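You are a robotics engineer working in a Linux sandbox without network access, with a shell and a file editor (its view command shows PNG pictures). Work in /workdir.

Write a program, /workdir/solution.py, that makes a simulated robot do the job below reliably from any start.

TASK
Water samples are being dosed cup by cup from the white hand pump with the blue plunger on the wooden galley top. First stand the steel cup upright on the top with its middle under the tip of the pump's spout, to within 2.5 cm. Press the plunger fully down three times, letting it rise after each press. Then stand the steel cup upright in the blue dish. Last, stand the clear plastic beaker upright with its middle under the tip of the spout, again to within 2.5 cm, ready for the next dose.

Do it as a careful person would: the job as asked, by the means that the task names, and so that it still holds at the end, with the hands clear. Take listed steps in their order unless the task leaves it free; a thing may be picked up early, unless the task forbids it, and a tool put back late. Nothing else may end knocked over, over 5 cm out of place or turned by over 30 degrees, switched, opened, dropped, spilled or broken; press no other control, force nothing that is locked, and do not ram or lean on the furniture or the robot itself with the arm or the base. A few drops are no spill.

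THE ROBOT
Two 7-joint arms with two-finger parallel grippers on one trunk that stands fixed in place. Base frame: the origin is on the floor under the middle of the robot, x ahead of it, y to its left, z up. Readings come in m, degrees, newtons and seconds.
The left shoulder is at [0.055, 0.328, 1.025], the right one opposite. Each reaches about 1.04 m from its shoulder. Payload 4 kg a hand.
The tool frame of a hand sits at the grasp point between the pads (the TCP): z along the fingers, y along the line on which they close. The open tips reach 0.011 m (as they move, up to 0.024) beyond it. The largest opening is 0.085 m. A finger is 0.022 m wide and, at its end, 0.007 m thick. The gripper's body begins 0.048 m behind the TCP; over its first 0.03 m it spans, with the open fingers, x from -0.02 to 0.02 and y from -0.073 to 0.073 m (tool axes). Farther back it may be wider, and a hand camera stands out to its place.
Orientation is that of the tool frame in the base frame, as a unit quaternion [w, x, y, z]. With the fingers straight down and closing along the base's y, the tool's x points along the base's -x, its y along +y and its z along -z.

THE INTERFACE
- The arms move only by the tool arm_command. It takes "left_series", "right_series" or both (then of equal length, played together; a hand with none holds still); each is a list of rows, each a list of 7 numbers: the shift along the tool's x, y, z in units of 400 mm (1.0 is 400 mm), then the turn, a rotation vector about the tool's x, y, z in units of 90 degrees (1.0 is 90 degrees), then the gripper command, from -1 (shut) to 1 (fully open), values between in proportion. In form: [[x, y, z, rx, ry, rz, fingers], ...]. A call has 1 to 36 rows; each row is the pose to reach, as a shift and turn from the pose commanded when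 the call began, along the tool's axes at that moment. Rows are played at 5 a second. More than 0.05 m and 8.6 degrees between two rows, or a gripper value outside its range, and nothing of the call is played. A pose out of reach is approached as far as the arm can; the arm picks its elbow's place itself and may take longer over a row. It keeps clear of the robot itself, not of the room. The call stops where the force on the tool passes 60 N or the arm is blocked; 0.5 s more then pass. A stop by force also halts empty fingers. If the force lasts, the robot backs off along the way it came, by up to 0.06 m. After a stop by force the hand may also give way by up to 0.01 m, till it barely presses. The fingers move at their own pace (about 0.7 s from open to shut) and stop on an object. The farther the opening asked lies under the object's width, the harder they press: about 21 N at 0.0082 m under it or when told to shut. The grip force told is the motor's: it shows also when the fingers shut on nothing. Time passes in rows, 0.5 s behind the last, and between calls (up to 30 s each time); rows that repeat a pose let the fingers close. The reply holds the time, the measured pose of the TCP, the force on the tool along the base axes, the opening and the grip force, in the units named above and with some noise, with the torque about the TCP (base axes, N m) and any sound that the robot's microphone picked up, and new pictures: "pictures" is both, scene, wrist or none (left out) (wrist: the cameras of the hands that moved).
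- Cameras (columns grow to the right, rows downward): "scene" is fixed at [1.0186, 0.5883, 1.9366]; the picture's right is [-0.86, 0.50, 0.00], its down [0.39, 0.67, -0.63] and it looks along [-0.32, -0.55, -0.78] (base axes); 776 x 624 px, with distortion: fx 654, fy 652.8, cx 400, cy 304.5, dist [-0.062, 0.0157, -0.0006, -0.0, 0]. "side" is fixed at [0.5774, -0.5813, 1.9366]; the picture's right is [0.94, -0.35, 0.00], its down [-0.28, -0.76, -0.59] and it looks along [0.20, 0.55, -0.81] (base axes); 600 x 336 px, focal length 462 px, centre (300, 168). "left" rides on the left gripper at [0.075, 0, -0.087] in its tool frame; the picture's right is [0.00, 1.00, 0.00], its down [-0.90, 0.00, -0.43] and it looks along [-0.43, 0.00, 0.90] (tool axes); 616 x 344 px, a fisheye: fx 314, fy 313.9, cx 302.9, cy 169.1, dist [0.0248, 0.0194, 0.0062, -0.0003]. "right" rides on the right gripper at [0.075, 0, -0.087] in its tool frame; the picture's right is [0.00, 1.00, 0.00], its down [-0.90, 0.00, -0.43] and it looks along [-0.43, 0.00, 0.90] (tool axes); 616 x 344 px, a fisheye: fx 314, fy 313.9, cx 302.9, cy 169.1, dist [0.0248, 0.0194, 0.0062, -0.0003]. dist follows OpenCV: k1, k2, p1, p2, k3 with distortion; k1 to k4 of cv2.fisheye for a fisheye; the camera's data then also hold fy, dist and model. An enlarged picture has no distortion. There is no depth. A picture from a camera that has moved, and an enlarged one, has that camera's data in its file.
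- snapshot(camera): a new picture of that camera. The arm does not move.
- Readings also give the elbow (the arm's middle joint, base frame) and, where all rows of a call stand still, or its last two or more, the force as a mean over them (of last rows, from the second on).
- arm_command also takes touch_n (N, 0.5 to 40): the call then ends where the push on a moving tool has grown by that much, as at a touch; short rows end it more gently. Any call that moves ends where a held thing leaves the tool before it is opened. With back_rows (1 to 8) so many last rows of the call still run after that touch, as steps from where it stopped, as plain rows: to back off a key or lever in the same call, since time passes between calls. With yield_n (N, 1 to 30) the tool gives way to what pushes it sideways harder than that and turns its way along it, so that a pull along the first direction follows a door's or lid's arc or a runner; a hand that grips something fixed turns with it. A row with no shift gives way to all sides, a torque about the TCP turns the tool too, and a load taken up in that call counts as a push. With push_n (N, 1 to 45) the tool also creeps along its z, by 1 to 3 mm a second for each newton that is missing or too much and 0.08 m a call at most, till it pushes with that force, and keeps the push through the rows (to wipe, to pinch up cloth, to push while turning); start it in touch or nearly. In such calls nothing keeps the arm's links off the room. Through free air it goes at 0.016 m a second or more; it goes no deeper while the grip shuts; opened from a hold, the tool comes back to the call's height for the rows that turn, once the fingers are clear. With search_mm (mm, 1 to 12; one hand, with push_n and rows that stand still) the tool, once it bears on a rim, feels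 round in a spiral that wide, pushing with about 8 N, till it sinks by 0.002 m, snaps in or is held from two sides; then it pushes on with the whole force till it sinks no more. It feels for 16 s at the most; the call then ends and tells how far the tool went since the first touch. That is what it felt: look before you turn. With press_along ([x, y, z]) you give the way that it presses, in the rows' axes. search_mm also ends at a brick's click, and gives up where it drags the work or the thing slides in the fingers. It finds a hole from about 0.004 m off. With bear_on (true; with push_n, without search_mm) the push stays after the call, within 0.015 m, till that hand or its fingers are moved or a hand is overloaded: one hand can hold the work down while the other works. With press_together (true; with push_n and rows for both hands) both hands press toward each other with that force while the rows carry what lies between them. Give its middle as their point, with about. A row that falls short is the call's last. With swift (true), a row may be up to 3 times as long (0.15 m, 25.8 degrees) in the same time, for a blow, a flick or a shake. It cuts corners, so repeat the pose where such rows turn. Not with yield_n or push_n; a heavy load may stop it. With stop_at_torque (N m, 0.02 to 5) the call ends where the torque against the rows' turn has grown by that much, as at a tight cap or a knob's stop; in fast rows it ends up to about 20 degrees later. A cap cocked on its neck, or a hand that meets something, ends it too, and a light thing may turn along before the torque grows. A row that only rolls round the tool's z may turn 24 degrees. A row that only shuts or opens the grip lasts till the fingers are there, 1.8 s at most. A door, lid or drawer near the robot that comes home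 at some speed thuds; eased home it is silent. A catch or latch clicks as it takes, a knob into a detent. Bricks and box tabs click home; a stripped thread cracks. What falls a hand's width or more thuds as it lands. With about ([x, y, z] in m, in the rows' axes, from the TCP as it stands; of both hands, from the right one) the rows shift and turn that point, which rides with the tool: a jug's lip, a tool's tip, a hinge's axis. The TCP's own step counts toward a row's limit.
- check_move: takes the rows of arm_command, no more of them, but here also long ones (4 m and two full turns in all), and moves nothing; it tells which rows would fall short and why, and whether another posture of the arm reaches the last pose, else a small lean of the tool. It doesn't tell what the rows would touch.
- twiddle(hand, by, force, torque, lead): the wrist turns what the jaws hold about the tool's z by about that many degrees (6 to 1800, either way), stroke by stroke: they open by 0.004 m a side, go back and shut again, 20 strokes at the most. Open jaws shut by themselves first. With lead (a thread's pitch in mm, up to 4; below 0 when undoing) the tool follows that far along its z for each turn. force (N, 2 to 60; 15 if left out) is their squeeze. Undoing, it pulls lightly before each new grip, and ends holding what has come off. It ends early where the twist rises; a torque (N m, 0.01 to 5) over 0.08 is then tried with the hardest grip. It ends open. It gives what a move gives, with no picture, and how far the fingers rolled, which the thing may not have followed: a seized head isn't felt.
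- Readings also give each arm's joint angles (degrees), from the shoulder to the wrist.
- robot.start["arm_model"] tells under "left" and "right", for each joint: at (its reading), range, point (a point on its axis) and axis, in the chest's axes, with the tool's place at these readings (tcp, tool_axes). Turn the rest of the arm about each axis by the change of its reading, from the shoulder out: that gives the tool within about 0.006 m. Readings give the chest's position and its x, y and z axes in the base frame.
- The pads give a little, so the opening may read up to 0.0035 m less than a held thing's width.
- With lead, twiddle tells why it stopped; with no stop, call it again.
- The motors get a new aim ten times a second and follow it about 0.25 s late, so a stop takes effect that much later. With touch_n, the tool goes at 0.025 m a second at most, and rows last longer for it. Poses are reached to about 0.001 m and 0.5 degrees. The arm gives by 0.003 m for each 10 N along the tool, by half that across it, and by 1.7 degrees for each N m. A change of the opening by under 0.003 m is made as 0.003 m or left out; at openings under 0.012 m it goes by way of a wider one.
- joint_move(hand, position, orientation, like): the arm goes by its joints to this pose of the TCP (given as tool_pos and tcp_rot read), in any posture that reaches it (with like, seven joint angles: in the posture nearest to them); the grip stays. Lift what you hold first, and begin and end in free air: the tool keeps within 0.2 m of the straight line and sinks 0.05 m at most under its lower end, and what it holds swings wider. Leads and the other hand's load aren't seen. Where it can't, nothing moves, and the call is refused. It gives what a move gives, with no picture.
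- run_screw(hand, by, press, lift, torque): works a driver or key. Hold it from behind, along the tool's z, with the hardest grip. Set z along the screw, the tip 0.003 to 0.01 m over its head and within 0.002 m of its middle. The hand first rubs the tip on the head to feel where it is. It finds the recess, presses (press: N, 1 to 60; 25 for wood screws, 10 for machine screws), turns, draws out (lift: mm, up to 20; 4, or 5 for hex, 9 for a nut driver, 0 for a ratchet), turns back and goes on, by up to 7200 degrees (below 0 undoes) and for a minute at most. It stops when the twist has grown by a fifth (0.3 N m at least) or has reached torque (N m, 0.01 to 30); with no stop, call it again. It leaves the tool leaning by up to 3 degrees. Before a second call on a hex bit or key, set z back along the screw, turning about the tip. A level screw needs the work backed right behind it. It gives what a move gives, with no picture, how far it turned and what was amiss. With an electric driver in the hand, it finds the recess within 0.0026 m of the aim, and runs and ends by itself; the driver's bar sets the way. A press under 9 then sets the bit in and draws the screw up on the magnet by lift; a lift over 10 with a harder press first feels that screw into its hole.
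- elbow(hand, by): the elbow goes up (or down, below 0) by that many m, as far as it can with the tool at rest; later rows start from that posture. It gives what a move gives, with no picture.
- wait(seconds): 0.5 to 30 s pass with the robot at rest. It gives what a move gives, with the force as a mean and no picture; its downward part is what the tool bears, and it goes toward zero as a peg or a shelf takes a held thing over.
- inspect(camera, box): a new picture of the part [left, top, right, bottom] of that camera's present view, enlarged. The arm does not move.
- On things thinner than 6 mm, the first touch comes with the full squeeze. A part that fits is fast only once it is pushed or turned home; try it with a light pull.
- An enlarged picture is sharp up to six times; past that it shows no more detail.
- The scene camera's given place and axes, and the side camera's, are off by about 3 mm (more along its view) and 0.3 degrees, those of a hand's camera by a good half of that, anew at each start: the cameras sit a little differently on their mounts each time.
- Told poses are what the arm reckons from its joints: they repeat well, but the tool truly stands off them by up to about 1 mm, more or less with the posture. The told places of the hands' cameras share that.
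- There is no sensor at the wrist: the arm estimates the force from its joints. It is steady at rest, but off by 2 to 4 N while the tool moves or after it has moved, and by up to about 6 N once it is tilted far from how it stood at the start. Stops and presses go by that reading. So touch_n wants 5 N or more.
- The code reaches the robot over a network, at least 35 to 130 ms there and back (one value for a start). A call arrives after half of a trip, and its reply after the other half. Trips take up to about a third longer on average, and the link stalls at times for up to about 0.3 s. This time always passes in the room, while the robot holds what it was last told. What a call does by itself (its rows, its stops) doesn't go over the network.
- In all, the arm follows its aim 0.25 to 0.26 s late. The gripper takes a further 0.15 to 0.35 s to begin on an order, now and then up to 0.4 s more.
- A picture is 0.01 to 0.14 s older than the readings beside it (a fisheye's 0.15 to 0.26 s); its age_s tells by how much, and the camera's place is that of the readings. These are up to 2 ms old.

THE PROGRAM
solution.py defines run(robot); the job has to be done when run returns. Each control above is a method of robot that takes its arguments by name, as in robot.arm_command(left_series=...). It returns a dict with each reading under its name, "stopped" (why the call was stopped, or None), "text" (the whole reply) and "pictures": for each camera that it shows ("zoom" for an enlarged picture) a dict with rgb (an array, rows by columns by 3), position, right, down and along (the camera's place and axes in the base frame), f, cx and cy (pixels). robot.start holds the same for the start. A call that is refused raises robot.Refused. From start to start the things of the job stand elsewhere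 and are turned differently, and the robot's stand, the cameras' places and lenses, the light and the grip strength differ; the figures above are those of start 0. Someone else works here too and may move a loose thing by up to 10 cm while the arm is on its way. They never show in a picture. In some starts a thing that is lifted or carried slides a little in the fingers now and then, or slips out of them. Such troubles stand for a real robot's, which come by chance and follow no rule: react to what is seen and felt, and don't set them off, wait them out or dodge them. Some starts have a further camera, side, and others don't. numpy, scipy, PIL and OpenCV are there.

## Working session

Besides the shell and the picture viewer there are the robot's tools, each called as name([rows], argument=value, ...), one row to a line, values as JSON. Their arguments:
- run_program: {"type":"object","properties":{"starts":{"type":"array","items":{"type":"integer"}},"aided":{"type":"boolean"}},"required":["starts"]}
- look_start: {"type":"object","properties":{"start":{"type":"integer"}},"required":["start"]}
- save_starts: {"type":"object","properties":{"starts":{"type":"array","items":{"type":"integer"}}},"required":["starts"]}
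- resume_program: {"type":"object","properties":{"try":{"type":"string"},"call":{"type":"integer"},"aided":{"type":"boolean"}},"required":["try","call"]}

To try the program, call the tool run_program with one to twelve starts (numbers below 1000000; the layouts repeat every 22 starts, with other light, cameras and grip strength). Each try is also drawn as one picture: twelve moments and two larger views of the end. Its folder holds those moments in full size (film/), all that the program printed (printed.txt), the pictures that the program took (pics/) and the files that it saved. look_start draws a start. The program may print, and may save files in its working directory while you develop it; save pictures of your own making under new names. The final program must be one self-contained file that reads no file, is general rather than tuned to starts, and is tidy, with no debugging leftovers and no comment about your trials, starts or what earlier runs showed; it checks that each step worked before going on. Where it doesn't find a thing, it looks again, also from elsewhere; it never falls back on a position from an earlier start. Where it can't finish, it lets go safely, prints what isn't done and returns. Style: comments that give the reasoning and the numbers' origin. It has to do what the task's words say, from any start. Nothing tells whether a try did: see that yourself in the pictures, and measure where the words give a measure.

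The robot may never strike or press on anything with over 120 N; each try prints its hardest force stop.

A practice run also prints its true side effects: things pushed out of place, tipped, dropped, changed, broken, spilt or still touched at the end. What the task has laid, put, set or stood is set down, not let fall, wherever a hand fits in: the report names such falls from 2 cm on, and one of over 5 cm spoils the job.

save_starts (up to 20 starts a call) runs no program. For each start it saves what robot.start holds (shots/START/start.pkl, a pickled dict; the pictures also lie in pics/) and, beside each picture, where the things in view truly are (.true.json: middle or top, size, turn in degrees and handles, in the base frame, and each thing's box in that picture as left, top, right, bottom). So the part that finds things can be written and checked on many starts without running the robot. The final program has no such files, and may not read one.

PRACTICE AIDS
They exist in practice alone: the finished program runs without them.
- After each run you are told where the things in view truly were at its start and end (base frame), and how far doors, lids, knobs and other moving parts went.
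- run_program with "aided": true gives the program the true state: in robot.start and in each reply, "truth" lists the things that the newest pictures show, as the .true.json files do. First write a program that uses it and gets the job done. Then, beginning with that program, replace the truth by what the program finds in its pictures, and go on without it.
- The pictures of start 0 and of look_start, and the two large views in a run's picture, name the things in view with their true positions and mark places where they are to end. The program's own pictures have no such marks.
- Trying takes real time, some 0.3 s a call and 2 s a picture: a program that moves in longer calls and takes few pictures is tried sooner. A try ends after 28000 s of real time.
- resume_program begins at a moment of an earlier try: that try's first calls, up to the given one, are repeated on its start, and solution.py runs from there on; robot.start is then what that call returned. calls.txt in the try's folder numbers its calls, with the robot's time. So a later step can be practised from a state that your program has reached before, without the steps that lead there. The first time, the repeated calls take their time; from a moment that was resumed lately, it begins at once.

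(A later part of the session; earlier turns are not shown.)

```bash
cd /workdir; cat src/20_eyes.py
```

```text
# -------------------------------------------------------------------------------------- seeing

PEDESTAL = 10          # added to each colour, it keeps the grain of near-black pixels small


class View:
    """A picture as logarithms of its colours, whose differences don't depend on the exposure."""

    def __init__(self, name, picture):
        self.name, self.camera = name, picture
        self.eye = np.array(picture["position"], float)
        self.axes = np.array([picture[axis] for axis in ("right", "down", "along")], float)
        logs = np.log(picture["rgb"].astype(np.float32) + PEDESTAL)
        self.logs = cv2.GaussianBlur(logs, (0, 0), 0.7)

    def project(self, points):
        camera = self.camera
        x, y, z = np.moveaxis((points - self.eye) @ self.axes.T, -1, 0)
        off_axis = np.hypot(x, y) + 1e-9
        angle = np.arctan2(off_axis, z)
        if camera.get("model") == "fisheye":
            radius = angle * np.polyval([*camera["dist"][::-1], 1], angle ** 2)
        else:
            radius = np.tan(np.minimum(angle, 1.2))      # 69 degrees is outside these pictures
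            radius = radius * np.polyval([*camera.get("dist", [0, 0])[1::-1], 1], radius ** 2)
        scale = radius / off_axis
        return np.stack([camera["cx"] + camera["f"] * x * scale,
                         camera["cy"] + camera.get("fy", camera["f"]) * y * scale], -1)

    def colours(self, points):
        """The colours at a table of points; NaN where they're hidden or outside the picture."""
        return cv2.remap(self.logs, self.project(points).astype(np.float32), None,
                         cv2.INTER_LINEAR, borderValue=(np.nan,) * 3)

    def hide(self, bodies):
        """Blank out convex bodies, each given by its points."""
        for points in bodies:
            if ((points - self.eye) @ self.axes[2]).min() > 0:
                pixels = np.clip(self.project(points), -5000, 5000).round().astype(np.int32)
                cv2.fillConvexPoly(self.logs, cv2.convexHull(pixels), (np.nan,) * 3)

    def pixel_size(self, pose):
        return length(waist(pose) - self.eye) / self.camera["f"]

    def error(self, pose):
        """How far off a fit may be: three pixels, drawn out where the view is a grazing one."""
        ray = self.eye - waist(pose)
        return 3 * self.pixel_size(pose) * length(ray) / ray[2]


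def waist(pose):
    """A point at about the height of the things' outlines."""
    return np.r_[pose[:2], TOP_Z + 0.07]


def resect(view, landmarks):
    """Where a fixed camera really is, by least squares: its rays miss the landmarks by some
    0.003 m, and its told place is off by some 0.008 m across its view and 0.02 m along it."""
    along = np.outer(view.axes[2], view.axes[2])
    terms = [((np.eye(3) - along) / 0.008 ** 2 + along / 0.02 ** 2, view.eye)]
    terms += [((np.eye(3) - np.outer(ray, ray)) / 0.003 ** 2, point) for point, ray in landmarks]
    return np.linalg.solve(sum(weight for weight, _ in terms),
                           sum(weight @ point for weight, point in terms))


def warmth(logs):
    """Red over blue: about 0.4 for the pine top, 0.1 for white and steel, -1 for blue plastic."""
    return logs[..., 0] - logs[..., 2]


def light(logs):
    return logs[..., 1]


# Evidence, of which -1 to 1 counts, that a material begins between two colours: one just inside
# an outline, one just outside. Each divisor is about half of the material's usual step.

def pine_edge(inside, outside):
    step = (light(inside) - light(outside) + warmth(inside) - warmth(outside)) / 0.3
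    return np.where(warmth(inside) < 0.15, -0.5, step)


def blue_edge(inside, outside):
    """Blue against blue counts a little, since a blue cart may be what's behind."""
    blue_in, blue_out = (np.clip((0.1 - warmth(side)) / 0.5, 0, 1) for side in (inside, outside))
    return 1.3 * blue_in - 0.8 * blue_out - 0.3


def pale_edge(inside, outside):
    """White and polished parts are cooler than the pine, and much lighter than all else."""
    step = np.maximum((warmth(outside) - warmth(inside)) / 0.15,
                      (light(inside) - light(outside) - 0.3) / 0.4)
    return np.where(warmth(inside) < -0.45, -0.5, step)


def steel_edge(inside, outside):
    """The cup's mouth is dark or else grey: cooler than the pine, and less blue than the dish."""
    step = np.maximum((light(outside) - light(inside)) / 0.6,
                      (abs(warmth(outside) - warmth(inside)) - 0.13) / 0.35)
    return np.where(np.exp(inside[..., 2]) - np.exp(inside[..., 0]) > 70, -0.5, step)


def veil_edge(inside, outside):
    """Clear plastic lays a grey veil: it dims pine or cools it, and lightens what's dark.

    Across the pine's own grain red changes by half of what blue does; that much is discounted.
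    Where a bright picture clips the red, the green has to show the dimming.
    """
    red, green, blue = np.moveaxis(inside - outside, -1, 0)
    step = np.maximum((blue / 2 - red) / 0.05, (blue - red) / 0.12)
    on_pine = (warmth(outside) > 0.1) & (light(outside) > np.log(100 + PEDESTAL))
    return np.where(outside[..., 0] > np.log(248 + PEDESTAL), np.maximum(step, -green / 0.05),
                    np.where(on_pine, step, red / 0.15))


def cone_outline(poses, eye, foot, rim, low, high, count):
    """An upright cone's outline: its near foot, sides and far rim, in evenly spaced points."""
    facing, away = bearing((eye[:2] - poses[:, :2]).T)[:, None], apart(eye, poses)[:, None] + 1e-9
    at_eye = foot + (rim - foot) * (eye[2] - low) / (high - low)
    flank = np.arccos(np.clip(at_eye / away, -1, 1))           # where the sides are, from the front
    side = (high - low) * np.sin(flank) * away / np.hypot(away, eye[2] - low) + 1e-9
    steps = np.linspace(-1, 1, 2 * count + 1)[1::2]
    along = abs(steps) * (flank * foot + side + (np.pi - flank) * rim) - flank * foot
    share = np.clip(along / side, 0, 1)
    angle = flank + np.minimum(along, 0) / foot + np.maximum(along - side, 0) / rim
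    return ring(poses, (foot + share * (rim - foot))[..., None], low + share * (high - low),
                facing + np.sign(steps) * angle)


def tube_outline(axis, eye, radius):
    across = np.cross(np.gradient(axis, axis=1), axis - eye)
    across *= max(radius, 0) / length(across)[..., None]
    return np.concatenate([axis + across, axis - across], 1)


def box_outline(poses, eye, half, low, high, count, taper=0):
    """A box's outline: the foot of each wall that faces the eye, and the top of the others."""
    along, parts = np.linspace(-0.8, 0.8, count), []
    for axis, sign in itertools.product((0, 1), (-1, 1)):
        side = np.roll(np.c_[np.full(count, sign), along], axis, 1)
        top = lifted(to_base(side * half, poses), high)
        foot = lifted(to_base(side * (half - taper), poses), low)
        normal = lifted(sign * (high - low) * unit(poses[:, 2:3] + axis * np.pi / 2), -taper)
        parts.append(np.where(((eye - top) * normal).sum(-1, keepdims=True) > 0, foot, top))
    return np.concatenate(parts, 1)


def spout_axis(poses):
    out = np.linspace(BARREL_R + 0.01, SPOUT[-1, 0], 9)
    return lifted(to_base(np.c_[out, 0 * out], poses), np.interp(out, *SPOUT.T))


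def outlines(thing, poses, eye, grow):
    """A thing's outlines at many poses, with its sizes grown a little, and their materials."""
    if thing == TOP:
        return [(pine_edge, box_outline(poses, eye, TOP_HALF + grow, TOP_Z, TOP_Z, 12))]
    if thing == DISH:
        return [(blue_edge, box_outline(poses, eye, DISH_HALF + grow, TOP_Z + 0.002, DISH_Z, 7,
                                        DISH_TAPER))]
    if thing == PUMP:
        barrel = lifted(np.repeat(poses[:, None, :2], 5, 1), np.linspace(0.93, BARREL_Z - 0.01, 5))
        return [*outlines(CAP, poses * [1, 1, 0], eye, grow),
                (pale_edge, box_outline(poses, eye, PLATE_HALF + grow, TOP_Z, PLATE_Z, 4)),
                (pale_edge, tube_outline(barrel, eye, BARREL_R + grow)),
                (pale_edge, tube_outline(spout_axis(poses), eye, SPOUT_R + grow))]
    lift = poses[:, 2:3]
    if thing == CAP:
        radius, top = CAP_R + grow, CAP_Z + lift
        return [(blue_edge, cone_outline(poses, eye, radius, radius, top - CAP_THICK, top, 14))]
    if thing == CUP:                       # its outside mirrors the top, so only its mouth counts
        return [(steel_edge, ring(poses, CUP.rim - 0.0025 + grow, TOP_Z + lift + CUP.height))]
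    return [(veil_edge, cone_outline(poses, eye, thing.foot + grow, thing.rim + grow,
                                     TOP_Z + lift, TOP_Z + lift + thing.height, 40))]


def bodies(thing, pose):
    """Convex pieces that together cover a thing, with 0.004 m to spare."""
    poses = pose[None]

    def box(half, high):
        corners = to_base(grid((-1, 1), (-1, 1)) * (half + 0.004), poses)[0]
        return np.vstack([lifted(corners, TOP_Z), lifted(corners, high)])

    def cone(foot, rim, low, high):
        return np.vstack([ring(poses, foot + 0.004, low)[0], ring(poses, rim + 0.004, high)[0]])

    if thing == DISH:
        return [box(DISH_HALF, DISH_Z)]
    if thing != PUMP:
        return [cone(thing.foot, thing.rim, TOP_Z + pose[2], TOP_Z + pose[2] + thing.height)]
    axis, cube = spout_axis(poses)[0], grid(*[(-1, 1)] * 3) * SPOUT_R
    return [cone(BARREL_R, CAP_R, TOP_Z, CAP_Z), box(PLATE_HALF, PLATE_Z),
            *(np.vstack([a + cube, b + cube]) for a, b in zip(axis, axis[1:]))]


def finger_bodies(arm):
    """Each finger's tip and knuckle, as far as the hand's own camera sees them."""
    (position, axes), inner = arm.pose, arm.width / 2 - 0.003
    tip = [(inner, 0.015), (inner + 0.012, 0.015), (inner, -0.03), (inner + 0.019, -0.03)]
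    knuckle = [(inner + 0.019, -0.022), (0.076, -0.045), (inner, -0.03), (0.02, -0.07), (0.076, -0.07)]
    return [position + np.array([[x, side * y, z] for y, z in part for x in (-0.012, 0.013)]) @ axes.T
            for side in (-1, 1) for part in (tip, knuckle)]


def finger_offset(view, arm):
    """How far to the tool's +y the open fingers seem to be, if both stand against a light ground.

    The camera can sit 0.003 m off its told place, which is all that the beaker has to spare.
    """
    position, axes = arm.pose
    across = arm.width / 2 + np.arange(-0.007, 0.007, 0.0002)
    edges = []
    for side in (-1, 1):
        pad = grid([-0.011], side * across, np.linspace(-0.015, 0.003, 8))    # over its lower edge
        shade = light(view.colours((position + pad @ axes.T).reshape(len(across), -1, 3)))
        shade = np.exp(shade).mean(1)
        fall = shade[:-6] - shade[6:]
        if not (fall.max() > 40 and shade[0] > 2.5 * shade[-15]):
            return None
        edges.append(side * across[fall.argmax() + 3])
    return np.mean(edges)


def match(view, thing, poses, slack):
    """For each pose, the mean evidence of edges within some slack, and the share that's in sight."""
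    if len(poses) > 4000:
        return np.hstack([match(view, thing, half, slack) for half in np.array_split(poses, 2)])
    evidence = []
    for (edge, inner), (_, outer) in zip(*(outlines(thing, poses, view.eye, sign * slack)
                                           for sign in (-1, 1))):
        inside, outside = view.colours(inner), view.colours(outer)
        hidden = np.isnan(inside + outside)[..., 0]
        evidence.append(np.where(hidden, np.nan, np.clip(edge(inside, outside), -1, 1)))
    evidence = np.concatenate(evidence, 1)
    return np.array([np.nan_to_num(evidence).mean(1), np.isfinite(evidence).mean(1)])


# The turn that shifts a thing's outline by 1 m. The pump is bolted square to the top, whose long
# edges give its turn better than its own spout does.
TURN_RATE = {TOP: 1 / 0.4, DISH: 1 / 0.08}
CLUTTER = 0.35         # the evidence that grain and stains give to the best of many outlines
FOUND = 0.15           # the rating that counts as a sighting, and the head start of the old place
PUSHED = 0.13          # someone may move a thing by 0.1 m; farther off, it needs more evidence
CLEAR = 0.5            # the evidence from which one view's fit is trusted to the pixel


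@dataclass
class Fit:
    """A thing's best pose in one view, the evidence for it, and the share that's in sight."""
    view: View
    pose: np.ndarray
    evidence: float
    seen: float


def refine(view, thing, pose, coarse, freedom=None):
    """The best fit within three coarse steps of a pose; freedom scales its third number's steps."""
    pixel = view.pixel_size(pose)
    freedom = TURN_RATE.get(thing, 0) if freedom is None else freedom
    for step in (coarse, coarse / 2.5, coarse / 6):
        shifts, slack = step * np.arange(-3, 4), max(step, 1.2 * pixel, 0.001)
        poses = pose + grid(shifts, shifts, np.unique(shifts * freedom))
        score, _ = match(view, thing, poses, slack)
        # Poses within the slack of the true one score alike, so take the middle of the plateau.
        plateau = apart(poses, poses[score.argmax()]) < 2.1 * slack
        pose = np.average(poses, 0, plateau * np.exp((score - score.max()) / 0.02))
    # A camera's error in its own height shifts the tall pump's cap against its foot.
    slack = max(step, 1.6 * pixel, 0.004 if thing == PUMP else 0.002)
    return Fit(view, pose, *match(view, thing, pose[None], slack)[:, 0])


def examine(views, thing, pose, step):
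    """Each view's own fit near a pose, since their cameras disagree by up to 0.02 m."""
    return [refine(view, thing, pose, max(step / 2, 0.005)) for view in views
            if match(view, thing, pose[None], step)[1, 0] > 0.3]


def rating(fits):
    """The evidence of all views beyond that of clutter; a view of an empty place counts against."""
    return sum(fit.evidence - CLUTTER * fit.seen for fit in fits)


def search_poses(thing, places):
    """Everywhere that a thing may be, and the step between these poses."""
    if thing == TOP:
        poses = grid(np.arange(0.2, 1.1, 0.03), np.arange(-1, 1, 0.03), np.radians(range(0, 180, 6)))
        return poses[length(poses[:, :2]) < 1.1], 0.03       # within the arms' reach
    top, step = places[TOP], {DISH: 0.015, PUMP: 0.01}.get(thing, 0.007)
    spots = to_base(grid(*(np.arange(0.01 - half, half, step) for half in TOP_HALF)), top[None])[0]
    if thing == DISH:
        return np.vstack([lifted(spots, turn) for turn in np.radians(range(0, 180, 15))]), step
    if thing == PUMP:                                        # its spout points in over the top
        return lifted(spots, top[2] - np.copysign(np.pi / 2, to_local(spots, top)[:, 1])), step
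    return lifted(spots, floor_at(spots, places)), step


def candidates(views, thing, places, count):
    """The fits at the best few poses that are well apart, by the evidence of all views together."""
    poses, step = search_poses(thing, places)
    score = sum([1, -CLUTTER / 2] @ match(view, thing, poses, 0.9 * step) for view in views)
    for _ in range(count):
        best = poses[score.argmax()]
        turned = abs(np.sin(poses[:, 2] - best[2])) > 0.5
        score[(apart(poses, best) < 4 * step) & ~turned] = -np.inf
        yield examine(views, thing, best, step)


class Eyes:
    """Keeps the things' places up to date, from the fixed cameras and those of the hands."""

    def __init__(self, robot, arms):
        self.robot, self.arms = robot, {arm.side: arm for arm in arms}
        self.fixed = [name for name in ("scene", "side") if name in robot.start["pictures"]]
        self.places, self.errors = {}, {}
        self.offsets = {name: [] for name in self.arms}        # of each hand camera's place
        self.landmarks = {name: {} for name in self.fixed}     # points, and the rays to them
        self.latest = {}                   # each camera's newest picture
        self.in_hand = None                # the held vessel's pose in the frame of the stance

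    def picture(self, name):
        self.latest[name] = self.robot.snapshot(camera=name)["pictures"][name]
        return self.latest[name]

    def view(self, name, picture):
        """The view of a picture, with the camera's place put right as far as that is known."""
        view = View(name, picture)
        if name in self.arms:
            arm, offsets = self.arms[name], self.offsets[name]
            offset = finger_offset(view, arm) if arm.width > 0.083 else None
            offsets += [] if offset is None else [offset]
            view.eye -= np.median(offsets or [0]) * arm.pose[1][:, 1]
        else:
            view.eye = resect(view, self.landmarks[name].values())
        return view

    def views(self, pictures, held=None):
        """The views of some pictures, without the robot and what it holds."""
        views = [self.view(name, picture) for name, picture in pictures.items()]
        for view, arm in itertools.product(views, self.arms.values()):
            if view.name == arm.side:
                view.hide(finger_bodies(arm))
            else:
                centres, radii = arm.chain.balls(arm.posture[None])
                view.hide(centre + 1.15 * radius * unit(CIRCLE) @ view.axes[:2]
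                          for centre, radius in zip(centres[0], radii))
            if held:
                view.hide(bodies(held, self.places[held]))
        return views

    def error(self, fit):
        """A fit's likely error. A fixed camera adds 2 % of the way from its nearest landmark."""
        error = (fit.view.error(fit.pose) + 0.002) / max(fit.evidence, 0.1) ** 2
        if fit.view.name in self.fixed:
            landmarks = self.landmarks[fit.view.name].values()
            error += 0.02 * min([0.6] + [apart(point, fit.pose) for point, _ in landmarks])
        return error

    def best(self, fits):
        return min(fits, key=lambda fit: self.error(fit) + (fit.evidence < CLUTTER * fit.seen))

    def survey(self, pictures):
        """Find the top, and the things on it. The bench behind it is of the same wood, so of
        the best few rectangles the one is taken that also bears the pump and the dish."""
        views, choices = self.views(pictures), []
        for fits in filter(None, candidates(views, TOP, {}, 4)):
            top = max(fits, key=lambda fit: fit.evidence).pose
            borne = [max(map(rating, candidates(views, thing, {TOP: top}, 2))) for thing in (PUMP, DISH)]
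            if max(borne) > FOUND:
                choices.append((rating(fits) + sum(borne), top))
        if choices:
            self.places[TOP] = max(choices, key=lambda choice: choice[0])[1]
            self.read(pictures)

    def look(self, arm, held=None, wide=True):
        """Look from a hand and, if wide, from the fixed cameras; returns the things' sightings."""
        pictures = {name: self.picture(name) for name in [arm.side] + self.fixed * wide}
        if held:
            self.expect(held, held_pose(arm.stance))
        count = sum(map(len, self.landmarks.values()))
        sightings = self.read(pictures, held)
        if sum(map(len, self.landmarks.values())) > count:
            sightings = self.read(pictures, held)
        return sightings

    def expect(self, thing, pose):
        """Take a place on trust, until the thing is next seen."""
        self.places[thing], self.errors[thing] = pose, np.inf

    def read(self, pictures, held=None):
        """Find the things in order of their plainness, blanking each out for the faint beaker."""
        views, sightings = self.views(pictures, held), {}
        for thing in THINGS:
            if thing == BEAKER:
                for view, other in itertools.product(views, {PUMP, DISH, CUP} & set(self.places)):
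                    view.hide(bodies(other, self.places[other]))
            fits = self.find(views, thing) if thing != held else None
            if fits:
                sightings[thing] = self.best(fits)
                self.update(thing, sightings[thing])
                self.compare(sightings[thing], fits)
        return sightings

    def find(self, views, thing):
        """The fits of a thing where it was or, if it's loose and plainer there, somewhere else."""
        old, options = self.places.get(thing), []
        if old is not None:
            fits = examine(views, thing, old, 0.01)
            hidden = 1 - max((fit.seen for fit in fits), default=0)
            options.append((rating(fits) + FOUND + CLUTTER * hidden, fits))
        if old is None or options[0][0] < (FOUND if thing == PUMP else 1):
            for fits in filter(None, candidates(views, thing, self.places, 3)):
                far = old is not None and apart(fits[0].pose, old) > PUSHED
                options.append((rating(fits) - 2 * FOUND * far, fits))
        worth, fits = max(options, key=lambda option: option[0], default=(0, []))
        return fits if min(worth, rating(fits)) > FOUND else None

    def update(self, thing, fit):
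        """A sighting replaces a finer one only if the two can't both be right."""
        error, old = self.error(fit), self.errors.get(thing, np.inf)
        if error > 1.2 * old:
            if thing == PUMP or change(thing, fit.pose, self.places[thing]) < min(error, 0.02):
                return
        self.places[thing], self.errors[thing] = fit.pose, error

    def compare(self, close, fits):
        """A thing that a hand sees from close by is a landmark for the fixed cameras."""
        if close.view.name in self.arms and close.evidence > CLEAR and self.error(close) < 0.012:
            for fit in fits:
                if fit.view.name in self.fixed and fit.evidence > CLEAR:
                    ray = waist(fit.pose) - fit.view.eye
                    patch = tuple(np.round(close.pose[:2] / 0.08))     # one for each patch will do
                    self.landmarks[fit.view.name][patch] = waist(close.pose), ray / length(ray)

    def note_grip(self, arm, vessel):
        """Remember where the hand's camera sees a vessel that has just been taken."""
        view = self.view(arm.side, self.picture(arm.side))
        expected = held_pose(arm.stance)
        fit = refine(view, vessel, expected, 0.0015, 1)
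        self.in_hand = np.r_[to_local(fit.pose, np.r_[expected[:2], arm.stance[3]]),
                             fit.pose[2] - expected[2]]

    def has_slid(self, arm, vessel):
        """Whether the held vessel's outline fits clearly better 0.005 m or more from where it was.

        It turns about the line between the pads; that is its rim's shift at a tilt of 10 degrees.
        """
        view = self.view(arm.side, self.latest[arm.side])
        expected = held_pose(arm.stance)
        shifts = np.arange(-0.024, 0.0241, 0.0015)
        moves = self.in_hand + grid(shifts, [0], shifts[:-8])
        poses = lifted(to_base(moves[:, :2], np.r_[expected[:2], arm.stance[3]][None])[0],
                       expected[2] + moves[:, 2])
        score, _ = match(view, vessel, poses, 0.0015)
        stayed = length(moves - self.in_hand) < 0.005
        return score[~stayed].max() > score[stayed].max() + 0.08

    def plunger_is_down(self, arm):
        """Whether the cap fits clearly better 0.008 m or more under its raised height."""
        view = self.view(arm.side, self.latest[arm.side])
        lifts = np.arange(-STROKE, 0.005, 0.002)
        poses = lifted(np.tile(self.places[PUMP][:2], (len(lifts), 1)), lifts)
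        score, _ = match(view, CAP, poses, 0.004)
        return score[lifts < -0.008].max() > max(score[lifts > -0.005].max() + 0.15, CLUTTER)
```

```bash
cd /workdir; cat src/30_plan.py
```

```text
# ------------------------------------------------------------------------------------ planning

# The pads, 0.025 high when dipped, cover the rim of either vessel. Squeezed on its sloping wall, a
# slipping vessel would be shot forward; held by the rim, it hangs upright and can only sink.
GRIP_HEIGHT = 0.072
NEAR = 0.065           # so far back along the fingers, the open tips are clear of a vessel
HOVER_BACK, HOVER_Z = 0.13, 1.16       # over the plunger's height, with the target in view
# A vessel travels as low as the spout demands, whose tip is 0.028 over the cup's rim: should it
# slip, the top catches it between the fingers. It's lifted only over the dish or the other vessel.
LIFTS = np.array([0.012, 0.053, 0.115])
DIPS = np.radians([30, 42, 20])        # usual; steep, over a neighbour; flat, for a long reach
MARGIN = 0.007         # the least gap that a plan may leave; things are known to about 0.003
OVERHANG = 0.085       # what stands beside the galley isn't mapped: keep within this of its ends
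FOLDED, STRETCHED = 0.27, 0.727        # shoulder to wrist, with the elbow at 139 and 17 degrees
WRIST_BACK = 0.31      # from the TCP to the wrist joint

# The open hand as balls (x, y, z, radius) in the tool frame: fingers, knuckles and palm on both
# sides, the housing up to the wrist, and the camera with its mount.
HAND = np.array(
    [[0, s * y, z, r] for s in (-1, 1) for y, z, r in (
        (0.046, 0.004, 0.012), (0.052, -0.020, 0.014), (0.058, -0.042, 0.017),
        (0.053, -0.065, 0.022), (0.020, -0.068, 0.022), (0.030, -0.095, 0.035))]
    + [[0, 0, -z, 0.046] for z in (0.12, 0.16, 0.20, 0.25, 0.31)]
    + [[0.075, 0, -0.105, 0.03], [0.06, 0.025, -0.165, 0.03], [0.06, -0.025, -0.165, 0.03]])
LINK_R = 0.05


def tool_axes(stances):
    """The tool's axes as columns: z along the heading and dipped, x (the camera's side) up."""
    heading, dip = stances[..., 3], stances[..., 4:5]
    ahead = np.concatenate([unit(heading), np.zeros_like(dip)], -1)
    z = ahead * np.cos(dip) - np.sin(dip) * [0, 0, 1]
    x = ahead * np.sin(dip) + np.cos(dip) * [0, 0, 1]
    return np.stack([x, np.cross(z, x), z], -1)


def shifted(stance, ahead=0.0, up=0.0):
    return stance + np.r_[ahead * unit(stance[3]), up, 0, 0]


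def grip_stance(spot, floor, heading, dip):
    return np.r_[spot[:2], floor + GRIP_HEIGHT, heading, dip]


def held_pose(stance):
    """The pose of a vessel that sits in the hand as it should."""
    return shifted(stance, up=-GRIP_HEIGHT - TOP_Z)[:3]


def standing(stance):
    """The stance at which the held vessel would stand on the top, straight below."""
    return shifted(stance, up=-held_pose(stance)[2])


def near_stance(stance):
    return shifted(stance, -NEAR * np.cos(stance[4]), NEAR * np.sin(stance[4]))


def hover_stance(stance):
    return shifted(stance, -HOVER_BACK, HOVER_Z - stance[2])


def densify(stances, step=0.015):
    """Stances along the straight lines between the given ones; 4 degrees count as 0.015 m."""
    path = [stances[0]]
    for goal in stances[1:]:
        change = goal - path[-1]
        change[3] = wrap(change[3])
        count = max(1, int(np.ceil(max(length(change[:3]), 0.215 * abs(change[3:]).max()) / step)))
        path.extend(path[-1] + np.outer(np.arange(1, count + 1) / count, change))


def hand_balls(tcp, axes):
    return tcp[..., None, :] + HAND[:, :3] @ np.swapaxes(axes, -1, -2)


def segment_distance(points, a, b):
    along = np.clip((points - a) @ (b - a) / ((b - a) @ (b - a)), 0, 1)
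    return length(points - a - along[..., None] * (b - a))


def prism_distance(points, beside, top):
    """Distance to an upright solid, from the distance beside its outline and its top's height."""
    above = points[..., 2] - top
    outside = np.hypot(np.maximum(beside, 0), np.maximum(above, 0))
    return outside + np.minimum(np.maximum(beside, above), 0)


def thing_distance(points, thing, pose):
    if thing == DISH:
        return prism_distance(points, (abs(to_local(points, pose)) - DISH_HALF).max(-1), DISH_Z)
    radial = apart(points, pose)
    if thing != PUMP:
        return prism_distance(points, radial - thing.rim, TOP_Z + DISH_FLOOR + thing.height)
    tube = np.c_[pose[:2] + np.outer(SPOUT[:, 0], unit(pose[2])), SPOUT[:, 1]]
    plate = (abs(to_local(points, pose)) - PLATE_HALF).max(-1)
    return np.min([prism_distance(points, radial - CAP_R, CAP_Z),
                   prism_distance(points, plate, PLATE_Z + 0.005),       # with its bolt heads
                   *(segment_distance(points, a, b) - SPOUT_R for a, b in zip(tube, tube[1:]))], 0)


class Chain:
    """One arm's kinematics, from the model that the robot gives; works on batches of postures."""

    def __init__(self, start, side):
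        model = start["arm_model"][side]
        chest, origin = np.array(start["chest axes"]), np.array(start["chest position"])
        self.at, self.limits = np.radians(model["at"]), np.radians(model["range"])
        self.points = np.array(model["point"]) @ chest + origin
        self.axes = np.array(model["axis"]) @ chest
        self.axes /= length(self.axes)[:, None]
        self.tcp = np.array(model["tcp"]) @ chest + origin
        self.tool = (np.array(model["tool_axes"]) @ chest).T
        self.shoulder = np.r_[self.points[0, :2], self.points[1, 2]]
        self.skew = np.cross(np.eye(3), self.axes[:, None])

    def forward(self, postures):
        """TCP, tool axes, and each joint's point and axis."""
        angle = (postures - self.at)[..., None, None]
        turns = np.eye(3) + np.sin(angle) * self.skew + (1 - np.cos(angle)) * self.skew @ self.skew
        frame, shift = np.tile(np.eye(3), (len(postures), 1, 1)), np.zeros((len(postures), 3))
        points, axes = [], []
        for joint in range(7):
            points.append(frame @ self.points[joint] + shift)
            axes.append(frame @ self.axes[joint])
            frame = frame @ turns[:, joint]
            shift = points[-1] - frame @ self.points[joint]
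        return frame @ self.tcp + shift, frame @ self.tool, np.stack(points, 1), np.stack(axes, 1)

    def solve(self, postures, stance, rounds):
        """Least-motion steps to a stance: in slow rows the arm picks its posture the same way."""
        wanted = tool_axes(stance)
        for _ in range(rounds):
            tcp, tool, points, axes = self.forward(postures)
            twist = 0.5 * np.cross(tool, wanted, axis=-2).sum(-1)
            error = np.c_[stance[:3] - tcp, WRIST_BACK * twist]
            jacobian = np.concatenate([np.cross(axes, tcp[:, None] - points), WRIST_BACK * axes], 2)
            square = np.swapaxes(jacobian, 1, 2) @ jacobian + 1e-5 * np.eye(6)
            step = (jacobian @ np.linalg.solve(square, error[..., None]))[..., 0]
            postures = postures + step / np.maximum(1, abs(step).max(1, keepdims=True) / 0.3)
        return postures, length(error) + length(tool[..., 0] - wanted[:, 0]) * 0.02

    def postures_at(self, stance):
        """Elbow-up postures for a stance, with the elbow swung and the wrist bent either way."""
        wrist = stance[:3] - WRIST_BACK * tool_axes(stance)[:, 2]
        sign = np.sign(self.axes[0, 2])
        base = sign * bearing(wrist - self.shoulder)
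        seeds = [[base + 0.6 * sign * swing, 0.45, swing, 1.6, roll, bend, -roll]
                 for swing in (-1.2, -0.6, 0, 0.6, 1.2) for roll in (-0.8, 0.8)
                 for bend in (-0.6, 0.6)]
        postures, error = self.solve(np.array(seeds), stance, 25)
        return postures[error < 1e-3]

    def track(self, postures, path):
        """The postures along a path, for each first one, and the worst miss of each."""
        trail, worst = [], 0
        for stance in path:
            postures, error = self.solve(postures, stance, 3)
            trail.append(postures)
            worst = np.maximum(worst, error)
        return np.stack(trail, 1), worst

    def balls(self, postures):
        """Balls along the upper arm and the forearm, then those of the hand, and their radii."""
        tcp, tool, points, _ = self.forward(postures)
        links = [points[:, a] + share * (points[:, b] - points[:, a])
                 for a, b in ((1, 3), (3, 5)) for share in (0.4, 0.7, 1.0)]
        return (np.concatenate([np.stack(links, 1), hand_balls(tcp, tool)], 1),
                np.r_[[LINK_R] * len(links), HAND[:, 3]])


@dataclass
class Goal:
    """Where a vessel is to stand: under the spout (PUMP), in the DISH, or at a spot of the TOP."""
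    kind: str
    spot: np.ndarray = None

    def place(self, places):
        if self.kind == TOP:
            return self.spot
        return spout_tip(places[PUMP]) if self.kind == PUMP else places[DISH][:2]

    def floor(self):
        return TOP_Z + DISH_FLOOR * (self.kind == DISH)


@dataclass
class Plan:
    """A way for one arm: its first posture, and the stances of its empty and its loaded hand."""
    arm: "Arm"
    posture: np.ndarray
    approach: list
    carry: list
    cost: float


class Planner:
    """Chooses arm, posture, headings and route for things at the given places."""

    def __init__(self, arms, places):
        self.arms, self.places = arms, places

    def gaps(self, arm, points, skip=()):
        """Distances to the things, the top, the bounds beside it, the mast and the other arm."""
        gaps = [thing_distance(points, thing, pose) for thing, pose in self.places.items()
                if thing != TOP and thing not in skip]
        # The robot's mast stands between the shoulders; its parts get a berth of 0.04.
        gaps.append(length(points[..., :2]) - 0.08)
        for other in self.arms:
            if other is not arm:
                centres, radii = other.idle_balls()
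                gaps.append((length(points[..., None, :] - centres) - radii).min(-1) - 0.04)
        if TOP not in skip:
            gaps += [points[..., 2] - TOP_Z, self.inside(points)]
        return np.min(gaps, 0)

    def inside(self, points):
        return TOP_HALF[0] + OVERHANG - abs(to_local(points, self.places[TOP])[..., 0])

    def hand_gaps(self, arm, path, skip):
        """The hand's gap at each stance of a path; below zero also where that is out of reach."""
        axes = tool_axes(path)
        reach = length(path[:, :3] - WRIST_BACK * axes[..., 2] - arm.chain.shoulder)
        gaps = (self.gaps(arm, hand_balls(path[:, :3], axes), skip) - HAND[:, 3]).min(1)
        return np.where((reach < FOLDED) | (reach > STRETCHED), -1, gaps)

    def hand_gap(self, arm, stances, skip):
        return self.hand_gaps(arm, densify(stances), skip).min()

    def load_gaps(self, arm, path, vessel):
        """The gap of the hand and the vessel that it holds, at each stance of a path."""
        skin = np.concatenate([ring(path, np.interp(share, [0, 1], [vessel.foot, vessel.rim]),
                                    path[:, 2:3] + share * vessel.height - GRIP_HEIGHT, CIRCLE[::2])
                               for share in (0, 0.3, 1)], 1)
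        gaps = [thing_distance(skin, thing, pose).min(1) for thing, pose in self.places.items()
                if thing not in (TOP, vessel)]
        return np.min([self.hand_gaps(arm, path, [vessel]), *gaps], 0)

    def reluctance(self, arm):
        """The arm nearer to the pump does everything that it can do well."""
        centre = self.places.get(PUMP, self.places[TOP])
        nearest = min(self.arms, key=lambda other: apart(other.chain.shoulder, centre))
        return 0.0 if arm is nearest else 2.5

    def headings(self, arm, spot):
        """Headings to try; they cost more off the line from the shoulder, and where one failed."""
        offs = np.radians(np.arange(-90, 91, 10))
        headings = bearing(spot[:2] - arm.chain.shoulder[:2]) + offs
        failures = sum(abs(wrap(headings - plan.approach[0][3])) < 0.2 for plan in arm.failed)
        return list(zip(headings, 0.5 * offs ** 2 + failures))

    @staticmethod
    def tightness(gap):
        """Cost of a gap: none from 0.03 m on, as much as a heading 115 degrees off at MARGIN."""
        return 2.0 * (np.maximum(0.03 - gap, 0) / (0.03 - MARGIN)) ** 2

    def picks(self, arm, vessel, dip):
        """Ways to take a vessel, as (cost, the stances hover, near and grip)."""
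        pose = self.places[vessel]
        for heading, cost in self.headings(arm, pose):
            grip = grip_stance(pose, TOP_Z + pose[2], heading, dip)
            approach = [hover_stance(grip), near_stance(grip), grip]
            gap = self.hand_gap(arm, approach, [vessel])
            if gap >= MARGIN:
                yield cost + self.tightness(gap), approach

    def drops(self, arm, vessel, dip, goal, margin=MARGIN):
        """Ways to set a vessel down and leave it, as (cost, the stance at which it stands)."""
        centre = goal.place(self.places)
        # The dish is 0.042 wider than the cup: 0.012 of that may be spent on a long reach.
        for short, (heading, cost) in itertools.product(
                (0, 0.012) if goal.kind == DISH else (0,), self.headings(arm, centre)):
            stand = shifted(grip_stance(centre, goal.floor(), heading, dip), -short)
            above = shifted(stand, up=LIFTS[int(goal.kind == DISH)])
            gap = self.hand_gap(arm, [stand, near_stance(stand), hover_stance(stand)], [vessel])
            if min(gap, self.load_gaps(arm, above[None], vessel)[0]) >= margin:
                yield cost + self.tightness(gap) + 80 * short, stand

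    def route(self, arm, vessel, start, stand):
        """The best way for a held vessel, straight or by one bend, and its cost."""
        best, change = (None, np.inf), stand - start
        change[3] = wrap(change[3])
        across = np.r_[unit(bearing(change) + np.pi / 2), 0, 0, 0]
        bends = [start + share * change + side * bend * across for bend in (0.06, 0.12, 0.2)
                 for side in (-1, 1) for share in (0.5, 0.15, 0.85)]
        bends = [bend for bend in bends if within(bend, self.places[TOP], TOP_HALF - 0.05)]
        for middle in [start + change / 2, *bends]:
            cost = 2 * (apart(start, middle) + apart(middle, stand))
            if cost < best[1]:
                stances, extra = self.profile(arm, vessel, start, middle, stand)
                best = min(best, (stances, cost + extra), key=lambda way: way[1])
        return best

    def profile(self, arm, vessel, start, middle, stand):
        """The stances along a line that lift a vessel only where they must, and the cost of that."""
        path = densify([start, middle, stand])
        levels = np.repeat(path[None], len(LIFTS), 0)
        levels[..., 2] = TOP_Z + GRIP_HEIGHT + LIFTS[:, None]
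        gaps = self.load_gaps(arm, levels.reshape(-1, 5), vessel).reshape(len(LIFTS), -1)
        # A tight start or end is no fault of the route; away from them it keeps a wider gap.
        clear = gaps >= np.clip(0.3 * np.minimum(apart(path, start), apart(path, stand)), 0.002, 0.011)
        needed, steps = clear.argmax(0), np.arange(len(path) - 1)
        level = np.maximum(needed[:-1], needed[1:])
        if not (clear[level, steps] & clear[level, steps + 1]).all():
            return None, np.inf
        stances = [levels[level[0], 0]]
        for step in steps[1:]:
            if level[step] != level[step - 1] or apart(path[step], middle) < 1e-6:
                stances += [levels[index, step] for index in dict.fromkeys(level[step - 1:step + 1])]
        # Each 0.1 m that it's carried high costs 1, and as much if it only just clears something.
        cost = apart(path[1:], path[:-1]) @ (10 * level + 7 * self.tightness(gaps[level, steps]))
        return stances + [levels[level[-1], -1], stand], cost

    def strain(self, arm, postures, stances):
        """For each first posture, the cost of the arm's motion; infinite where it won't do."""
        trail, miss = arm.chain.track(postures, densify(stances))
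        flat = trail.reshape(-1, 7)
        balls = arm.chain.balls(flat)[0][:, :6]
        gap = (self.gaps(arm, balls) - LINK_R).reshape(len(trail), -1).min(1)
        sag = (arm.chain.shoulder[2] - balls[:, 2, 2]).reshape(len(trail), -1).max(1)
        room = np.minimum(trail - arm.chain.limits[:, 0], arm.chain.limits[:, 1] - trail)
        room[..., 3] *= 2          # the elbow's angle is fixed by the reach and doesn't drift
        steps = abs(np.diff(trail, axis=1)).max(2)
        # Near a straight wrist the joints race and the arm swings its elbow in its own way.
        straight = abs(trail[..., 5]).min(1)
        good = ((miss < 0.002) & (gap > MARGIN) & (sag < -0.05) & (steps.max(1) < 0.25)
                & (room.min((1, 2)) > np.radians(8)) & (straight > np.radians(7)))
        cost = (0.15 * steps.sum(1) + 3 * np.maximum(0.35 - straight, 0)
                + 20 * np.maximum(0.06 - gap, 0) + np.maximum(0.5 - room.min((1, 2)), 0))
        return np.where(good, cost, np.inf)

    def swing(self, arm, posture):
        """The postures by which the arm gets to another through free air, or None."""
        now = arm.posture
        balls, radii = arm.chain.balls(now[None])
        # A part that starts outside the bounds may stay as far out, but go no farther.
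        excused = np.minimum(self.inside(balls[0]) - radii - 0.015, 0)
        raised = (now + posture) / 2 - [0, 0.15, 0, 0.15, 0, 0, 0]
        for middle in ((now + posture) / 2, raised):
            line = np.vstack([np.linspace(now, middle, 15), np.linspace(middle, posture, 15)])
            balls, radii = arm.chain.balls(line)
            gaps = np.minimum(self.gaps(arm, balls, [TOP]), balls[..., 2] - TOP_Z - 0.05) - radii
            if (gaps >= np.minimum(gaps[0] - 0.005, 0.02)).all() and \
                    (self.inside(balls) - radii >= excused).all():
                return [middle, posture]
        return None

    def best_posture(self, arm, stances):
        """The cheapest posture to begin these stances in that the arm can get to, and its cost."""
        postures = arm.chain.postures_at(stances[0])
        if len(postures):
            costs = self.strain(arm, postures, stances) + 0.1 * abs(postures - arm.posture).max(1)
            costs += sum(abs(postures - plan.posture).max(1) < 0.4 for plan in arm.failed)
            for index in np.argsort(costs):
                if np.isfinite(costs[index]) and self.swing(arm, postures[index]):
                    return postures[index], costs[index]
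        return None, np.inf

    def transfer(self, vessel, goal, wanted=5):
        """The best of the first few workable plans to take a vessel to a goal, or None."""
        options = []
        for arm, (rank, dip) in itertools.product(self.arms, enumerate(DIPS)):
            picks = list(self.picks(arm, vessel, dip))
            drops = list(self.drops(arm, vessel, dip, goal)) if picks else []
            extra = 0.5 * (rank > 0) + self.reluctance(arm)
            options += [(pick[0] + drop[0] + extra, arm, pick, drop)
                        for pick in picks for drop in drops]
        plans = []
        for cost, arm, (_, approach), (_, stand) in shortlist(options):
            carry, effort = self.route(arm, vessel, approach[-1], stand)
            if carry:
                away = [near_stance(stand), hover_stance(stand)]
                posture, strain = self.best_posture(arm, approach + carry + away)
                if posture is not None:
                    plans.append(Plan(arm, posture, approach, carry, cost + effort + strain))
            if len(plans) == wanted:
                break
        return min(plans, key=lambda plan: plan.cost, default=None)

    def delivery(self, arm, vessel, goal):
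        """The stances to a goal for a held vessel, or None. Half the margin will do by now, so
        that a plan isn't lost to a millimetre's change in what is seen."""
        now = arm.stance
        options = [(cost + 0.3 * abs(wrap(stand[3] - now[3])), stand)
                   for cost, stand in self.drops(arm, vessel, now[4], goal, MARGIN / 2)]
        ways = []
        for cost, stand in shortlist(options):
            carry, effort = self.route(arm, vessel, now, stand)
            if carry:
                away = [near_stance(stand), hover_stance(stand)]
                strain = self.strain(arm, arm.posture[None], [now] + carry + away)[0]
                ways += [(cost + effort + strain, carry)] * int(np.isfinite(strain))
            if len(ways) == 3:
                break
        return shortlist(ways)[0][1] if ways else None

    def room_below(self, arm, vessel):
        """The gap that is left if the held vessel is set down where it is, and the hand leaves."""
        stand = standing(arm.stance)
        return min(self.load_gaps(arm, stand[None], vessel)[0],
                   self.hand_gap(arm, [stand, near_stance(stand), hover_stance(stand)], [vessel]))

    def way_up(self, arm):
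        """A stance over everything for the empty hand: backward, unless there's more room else."""
        now = arm.stance
        ends = [shifted(now, -back, HOVER_Z - now[2]) for back in (0.074, 0.04, 0, 0.12)]
        return max(ends, key=lambda end: self.hand_gaps(arm, densify([now, end]), []).clip(
            max=MARGIN).sum())

    def pressing(self):
        """A plan whose stances are: watching cup and plunger, over the cap, and at full depth."""
        pump, plans = self.places[PUMP], []
        for arm, dip in itertools.product(self.arms, DIPS):
            for heading, cost in self.headings(arm, pump)[5:-5]:
                over = shifted(press_stance(pump, heading, dip), up=PRESS_CLEAR)
                deep = shifted(over, up=-PRESS_CLEAR - STROKE)
                watch = shifted(over, -0.2, HOVER_Z - over[2])
                if self.hand_gap(arm, [watch, over, deep], [PUMP]) >= MARGIN:
                    cost += abs(dip - DIPS[0]) + self.reluctance(arm)
                    plans.append((cost, arm, [watch, over, deep]))
        for cost, arm, stances in shortlist(plans):
            posture, _ = self.best_posture(arm, stances + stances[1::-1])
            if posture is not None:
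                return Plan(arm, posture, stances, [], cost)
        return None

    def lookouts(self, thing):
        """Plans for looking from well above: at where a thing was, then at each third of the top."""
        spots = list(to_base(np.array([[0, 0], [-0.25, 0], [0.25, 0]]), self.places[TOP][None])[0])
        spots = [self.places[thing]] + spots if thing in self.places else spots
        for off, spot in itertools.product((0, -0.6, 0.6), spots):
            for arm in sorted(self.arms, key=self.reluctance):
                heading = bearing(spot[:2] - arm.chain.shoulder[:2]) + off
                stance = shifted(np.r_[spot[:2], HOVER_Z + 0.04, heading, DIPS[1]], -0.1)
                if self.hand_gap(arm, [stance], []) >= MARGIN:
                    posture, cost = self.best_posture(arm, [stance, stance])
                    if posture is not None:
                        yield Plan(arm, posture, [stance], [], cost)
                        break

    def free_spots(self, vessel):
        """Spots of the top with room for a hand all round, the nearest to the vessel first."""
        top = self.places[TOP]
        spots = to_base(grid(np.arange(-0.3, 0.31, 0.05), (-0.15, -0.05, 0.05, 0.15)), top[None])[0]
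        points = lifted(spots, TOP_Z)
        room = np.min([thing_distance(points, thing, pose) for thing, pose in self.places.items()
                       if thing not in (TOP, vessel)]
                      + [apart(spots, spout_tip(self.places[PUMP])) - 0.1], 0)
        spots = spots[room > 0.09]
        return spots[np.argsort(apart(spots, self.places[vessel]))]

    def detour(self, vessel, goal):
        """Where no plan leads to the goal: a vessel to move first, and the free spot for it.

        The other vessel is moved if it is what's in the way. Otherwise this one is set down on
        the way, to be taken again at another angle or by the other arm.
        """
        other = BEAKER if vessel == CUP else CUP
        cleared = {thing: pose for thing, pose in self.places.items() if thing != other}
        in_the_way = other in self.places and Planner(self.arms, cleared).transfer(vessel, goal, 1)
        for mover in [other, vessel] if in_the_way else [vessel, other]:
            if mover not in self.places or (mover == CUP and vessel == BEAKER):
                continue           # the dosed cup stays in its dish
            for spot in self.free_spots(mover)[:16]:
                after = Planner(self.arms, {**self.places, mover: np.r_[spot, 0]})
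                if after.transfer(vessel, goal, 1) and self.transfer(mover, Goal(TOP, spot), 1):
                    return mover, Goal(TOP, spot)
        return None


def shortlist(options, most=60):
    return sorted(options, key=lambda option: option[0])[:most]


PRESS_CLEAR = 0.015    # the fingertips' gap over the raised plunger


def press_stance(pump, heading, dip):
    """The stance at which the lower edge of the shut fingertips touches the cap's middle."""
    stance = np.r_[pump[:2], CAP_Z, heading, dip]
    edge = tool_axes(stance) @ [-0.011, 0, 0.024]      # half a finger's width; the shut tips' reach
    return stance - np.r_[edge, 0, 0]
```

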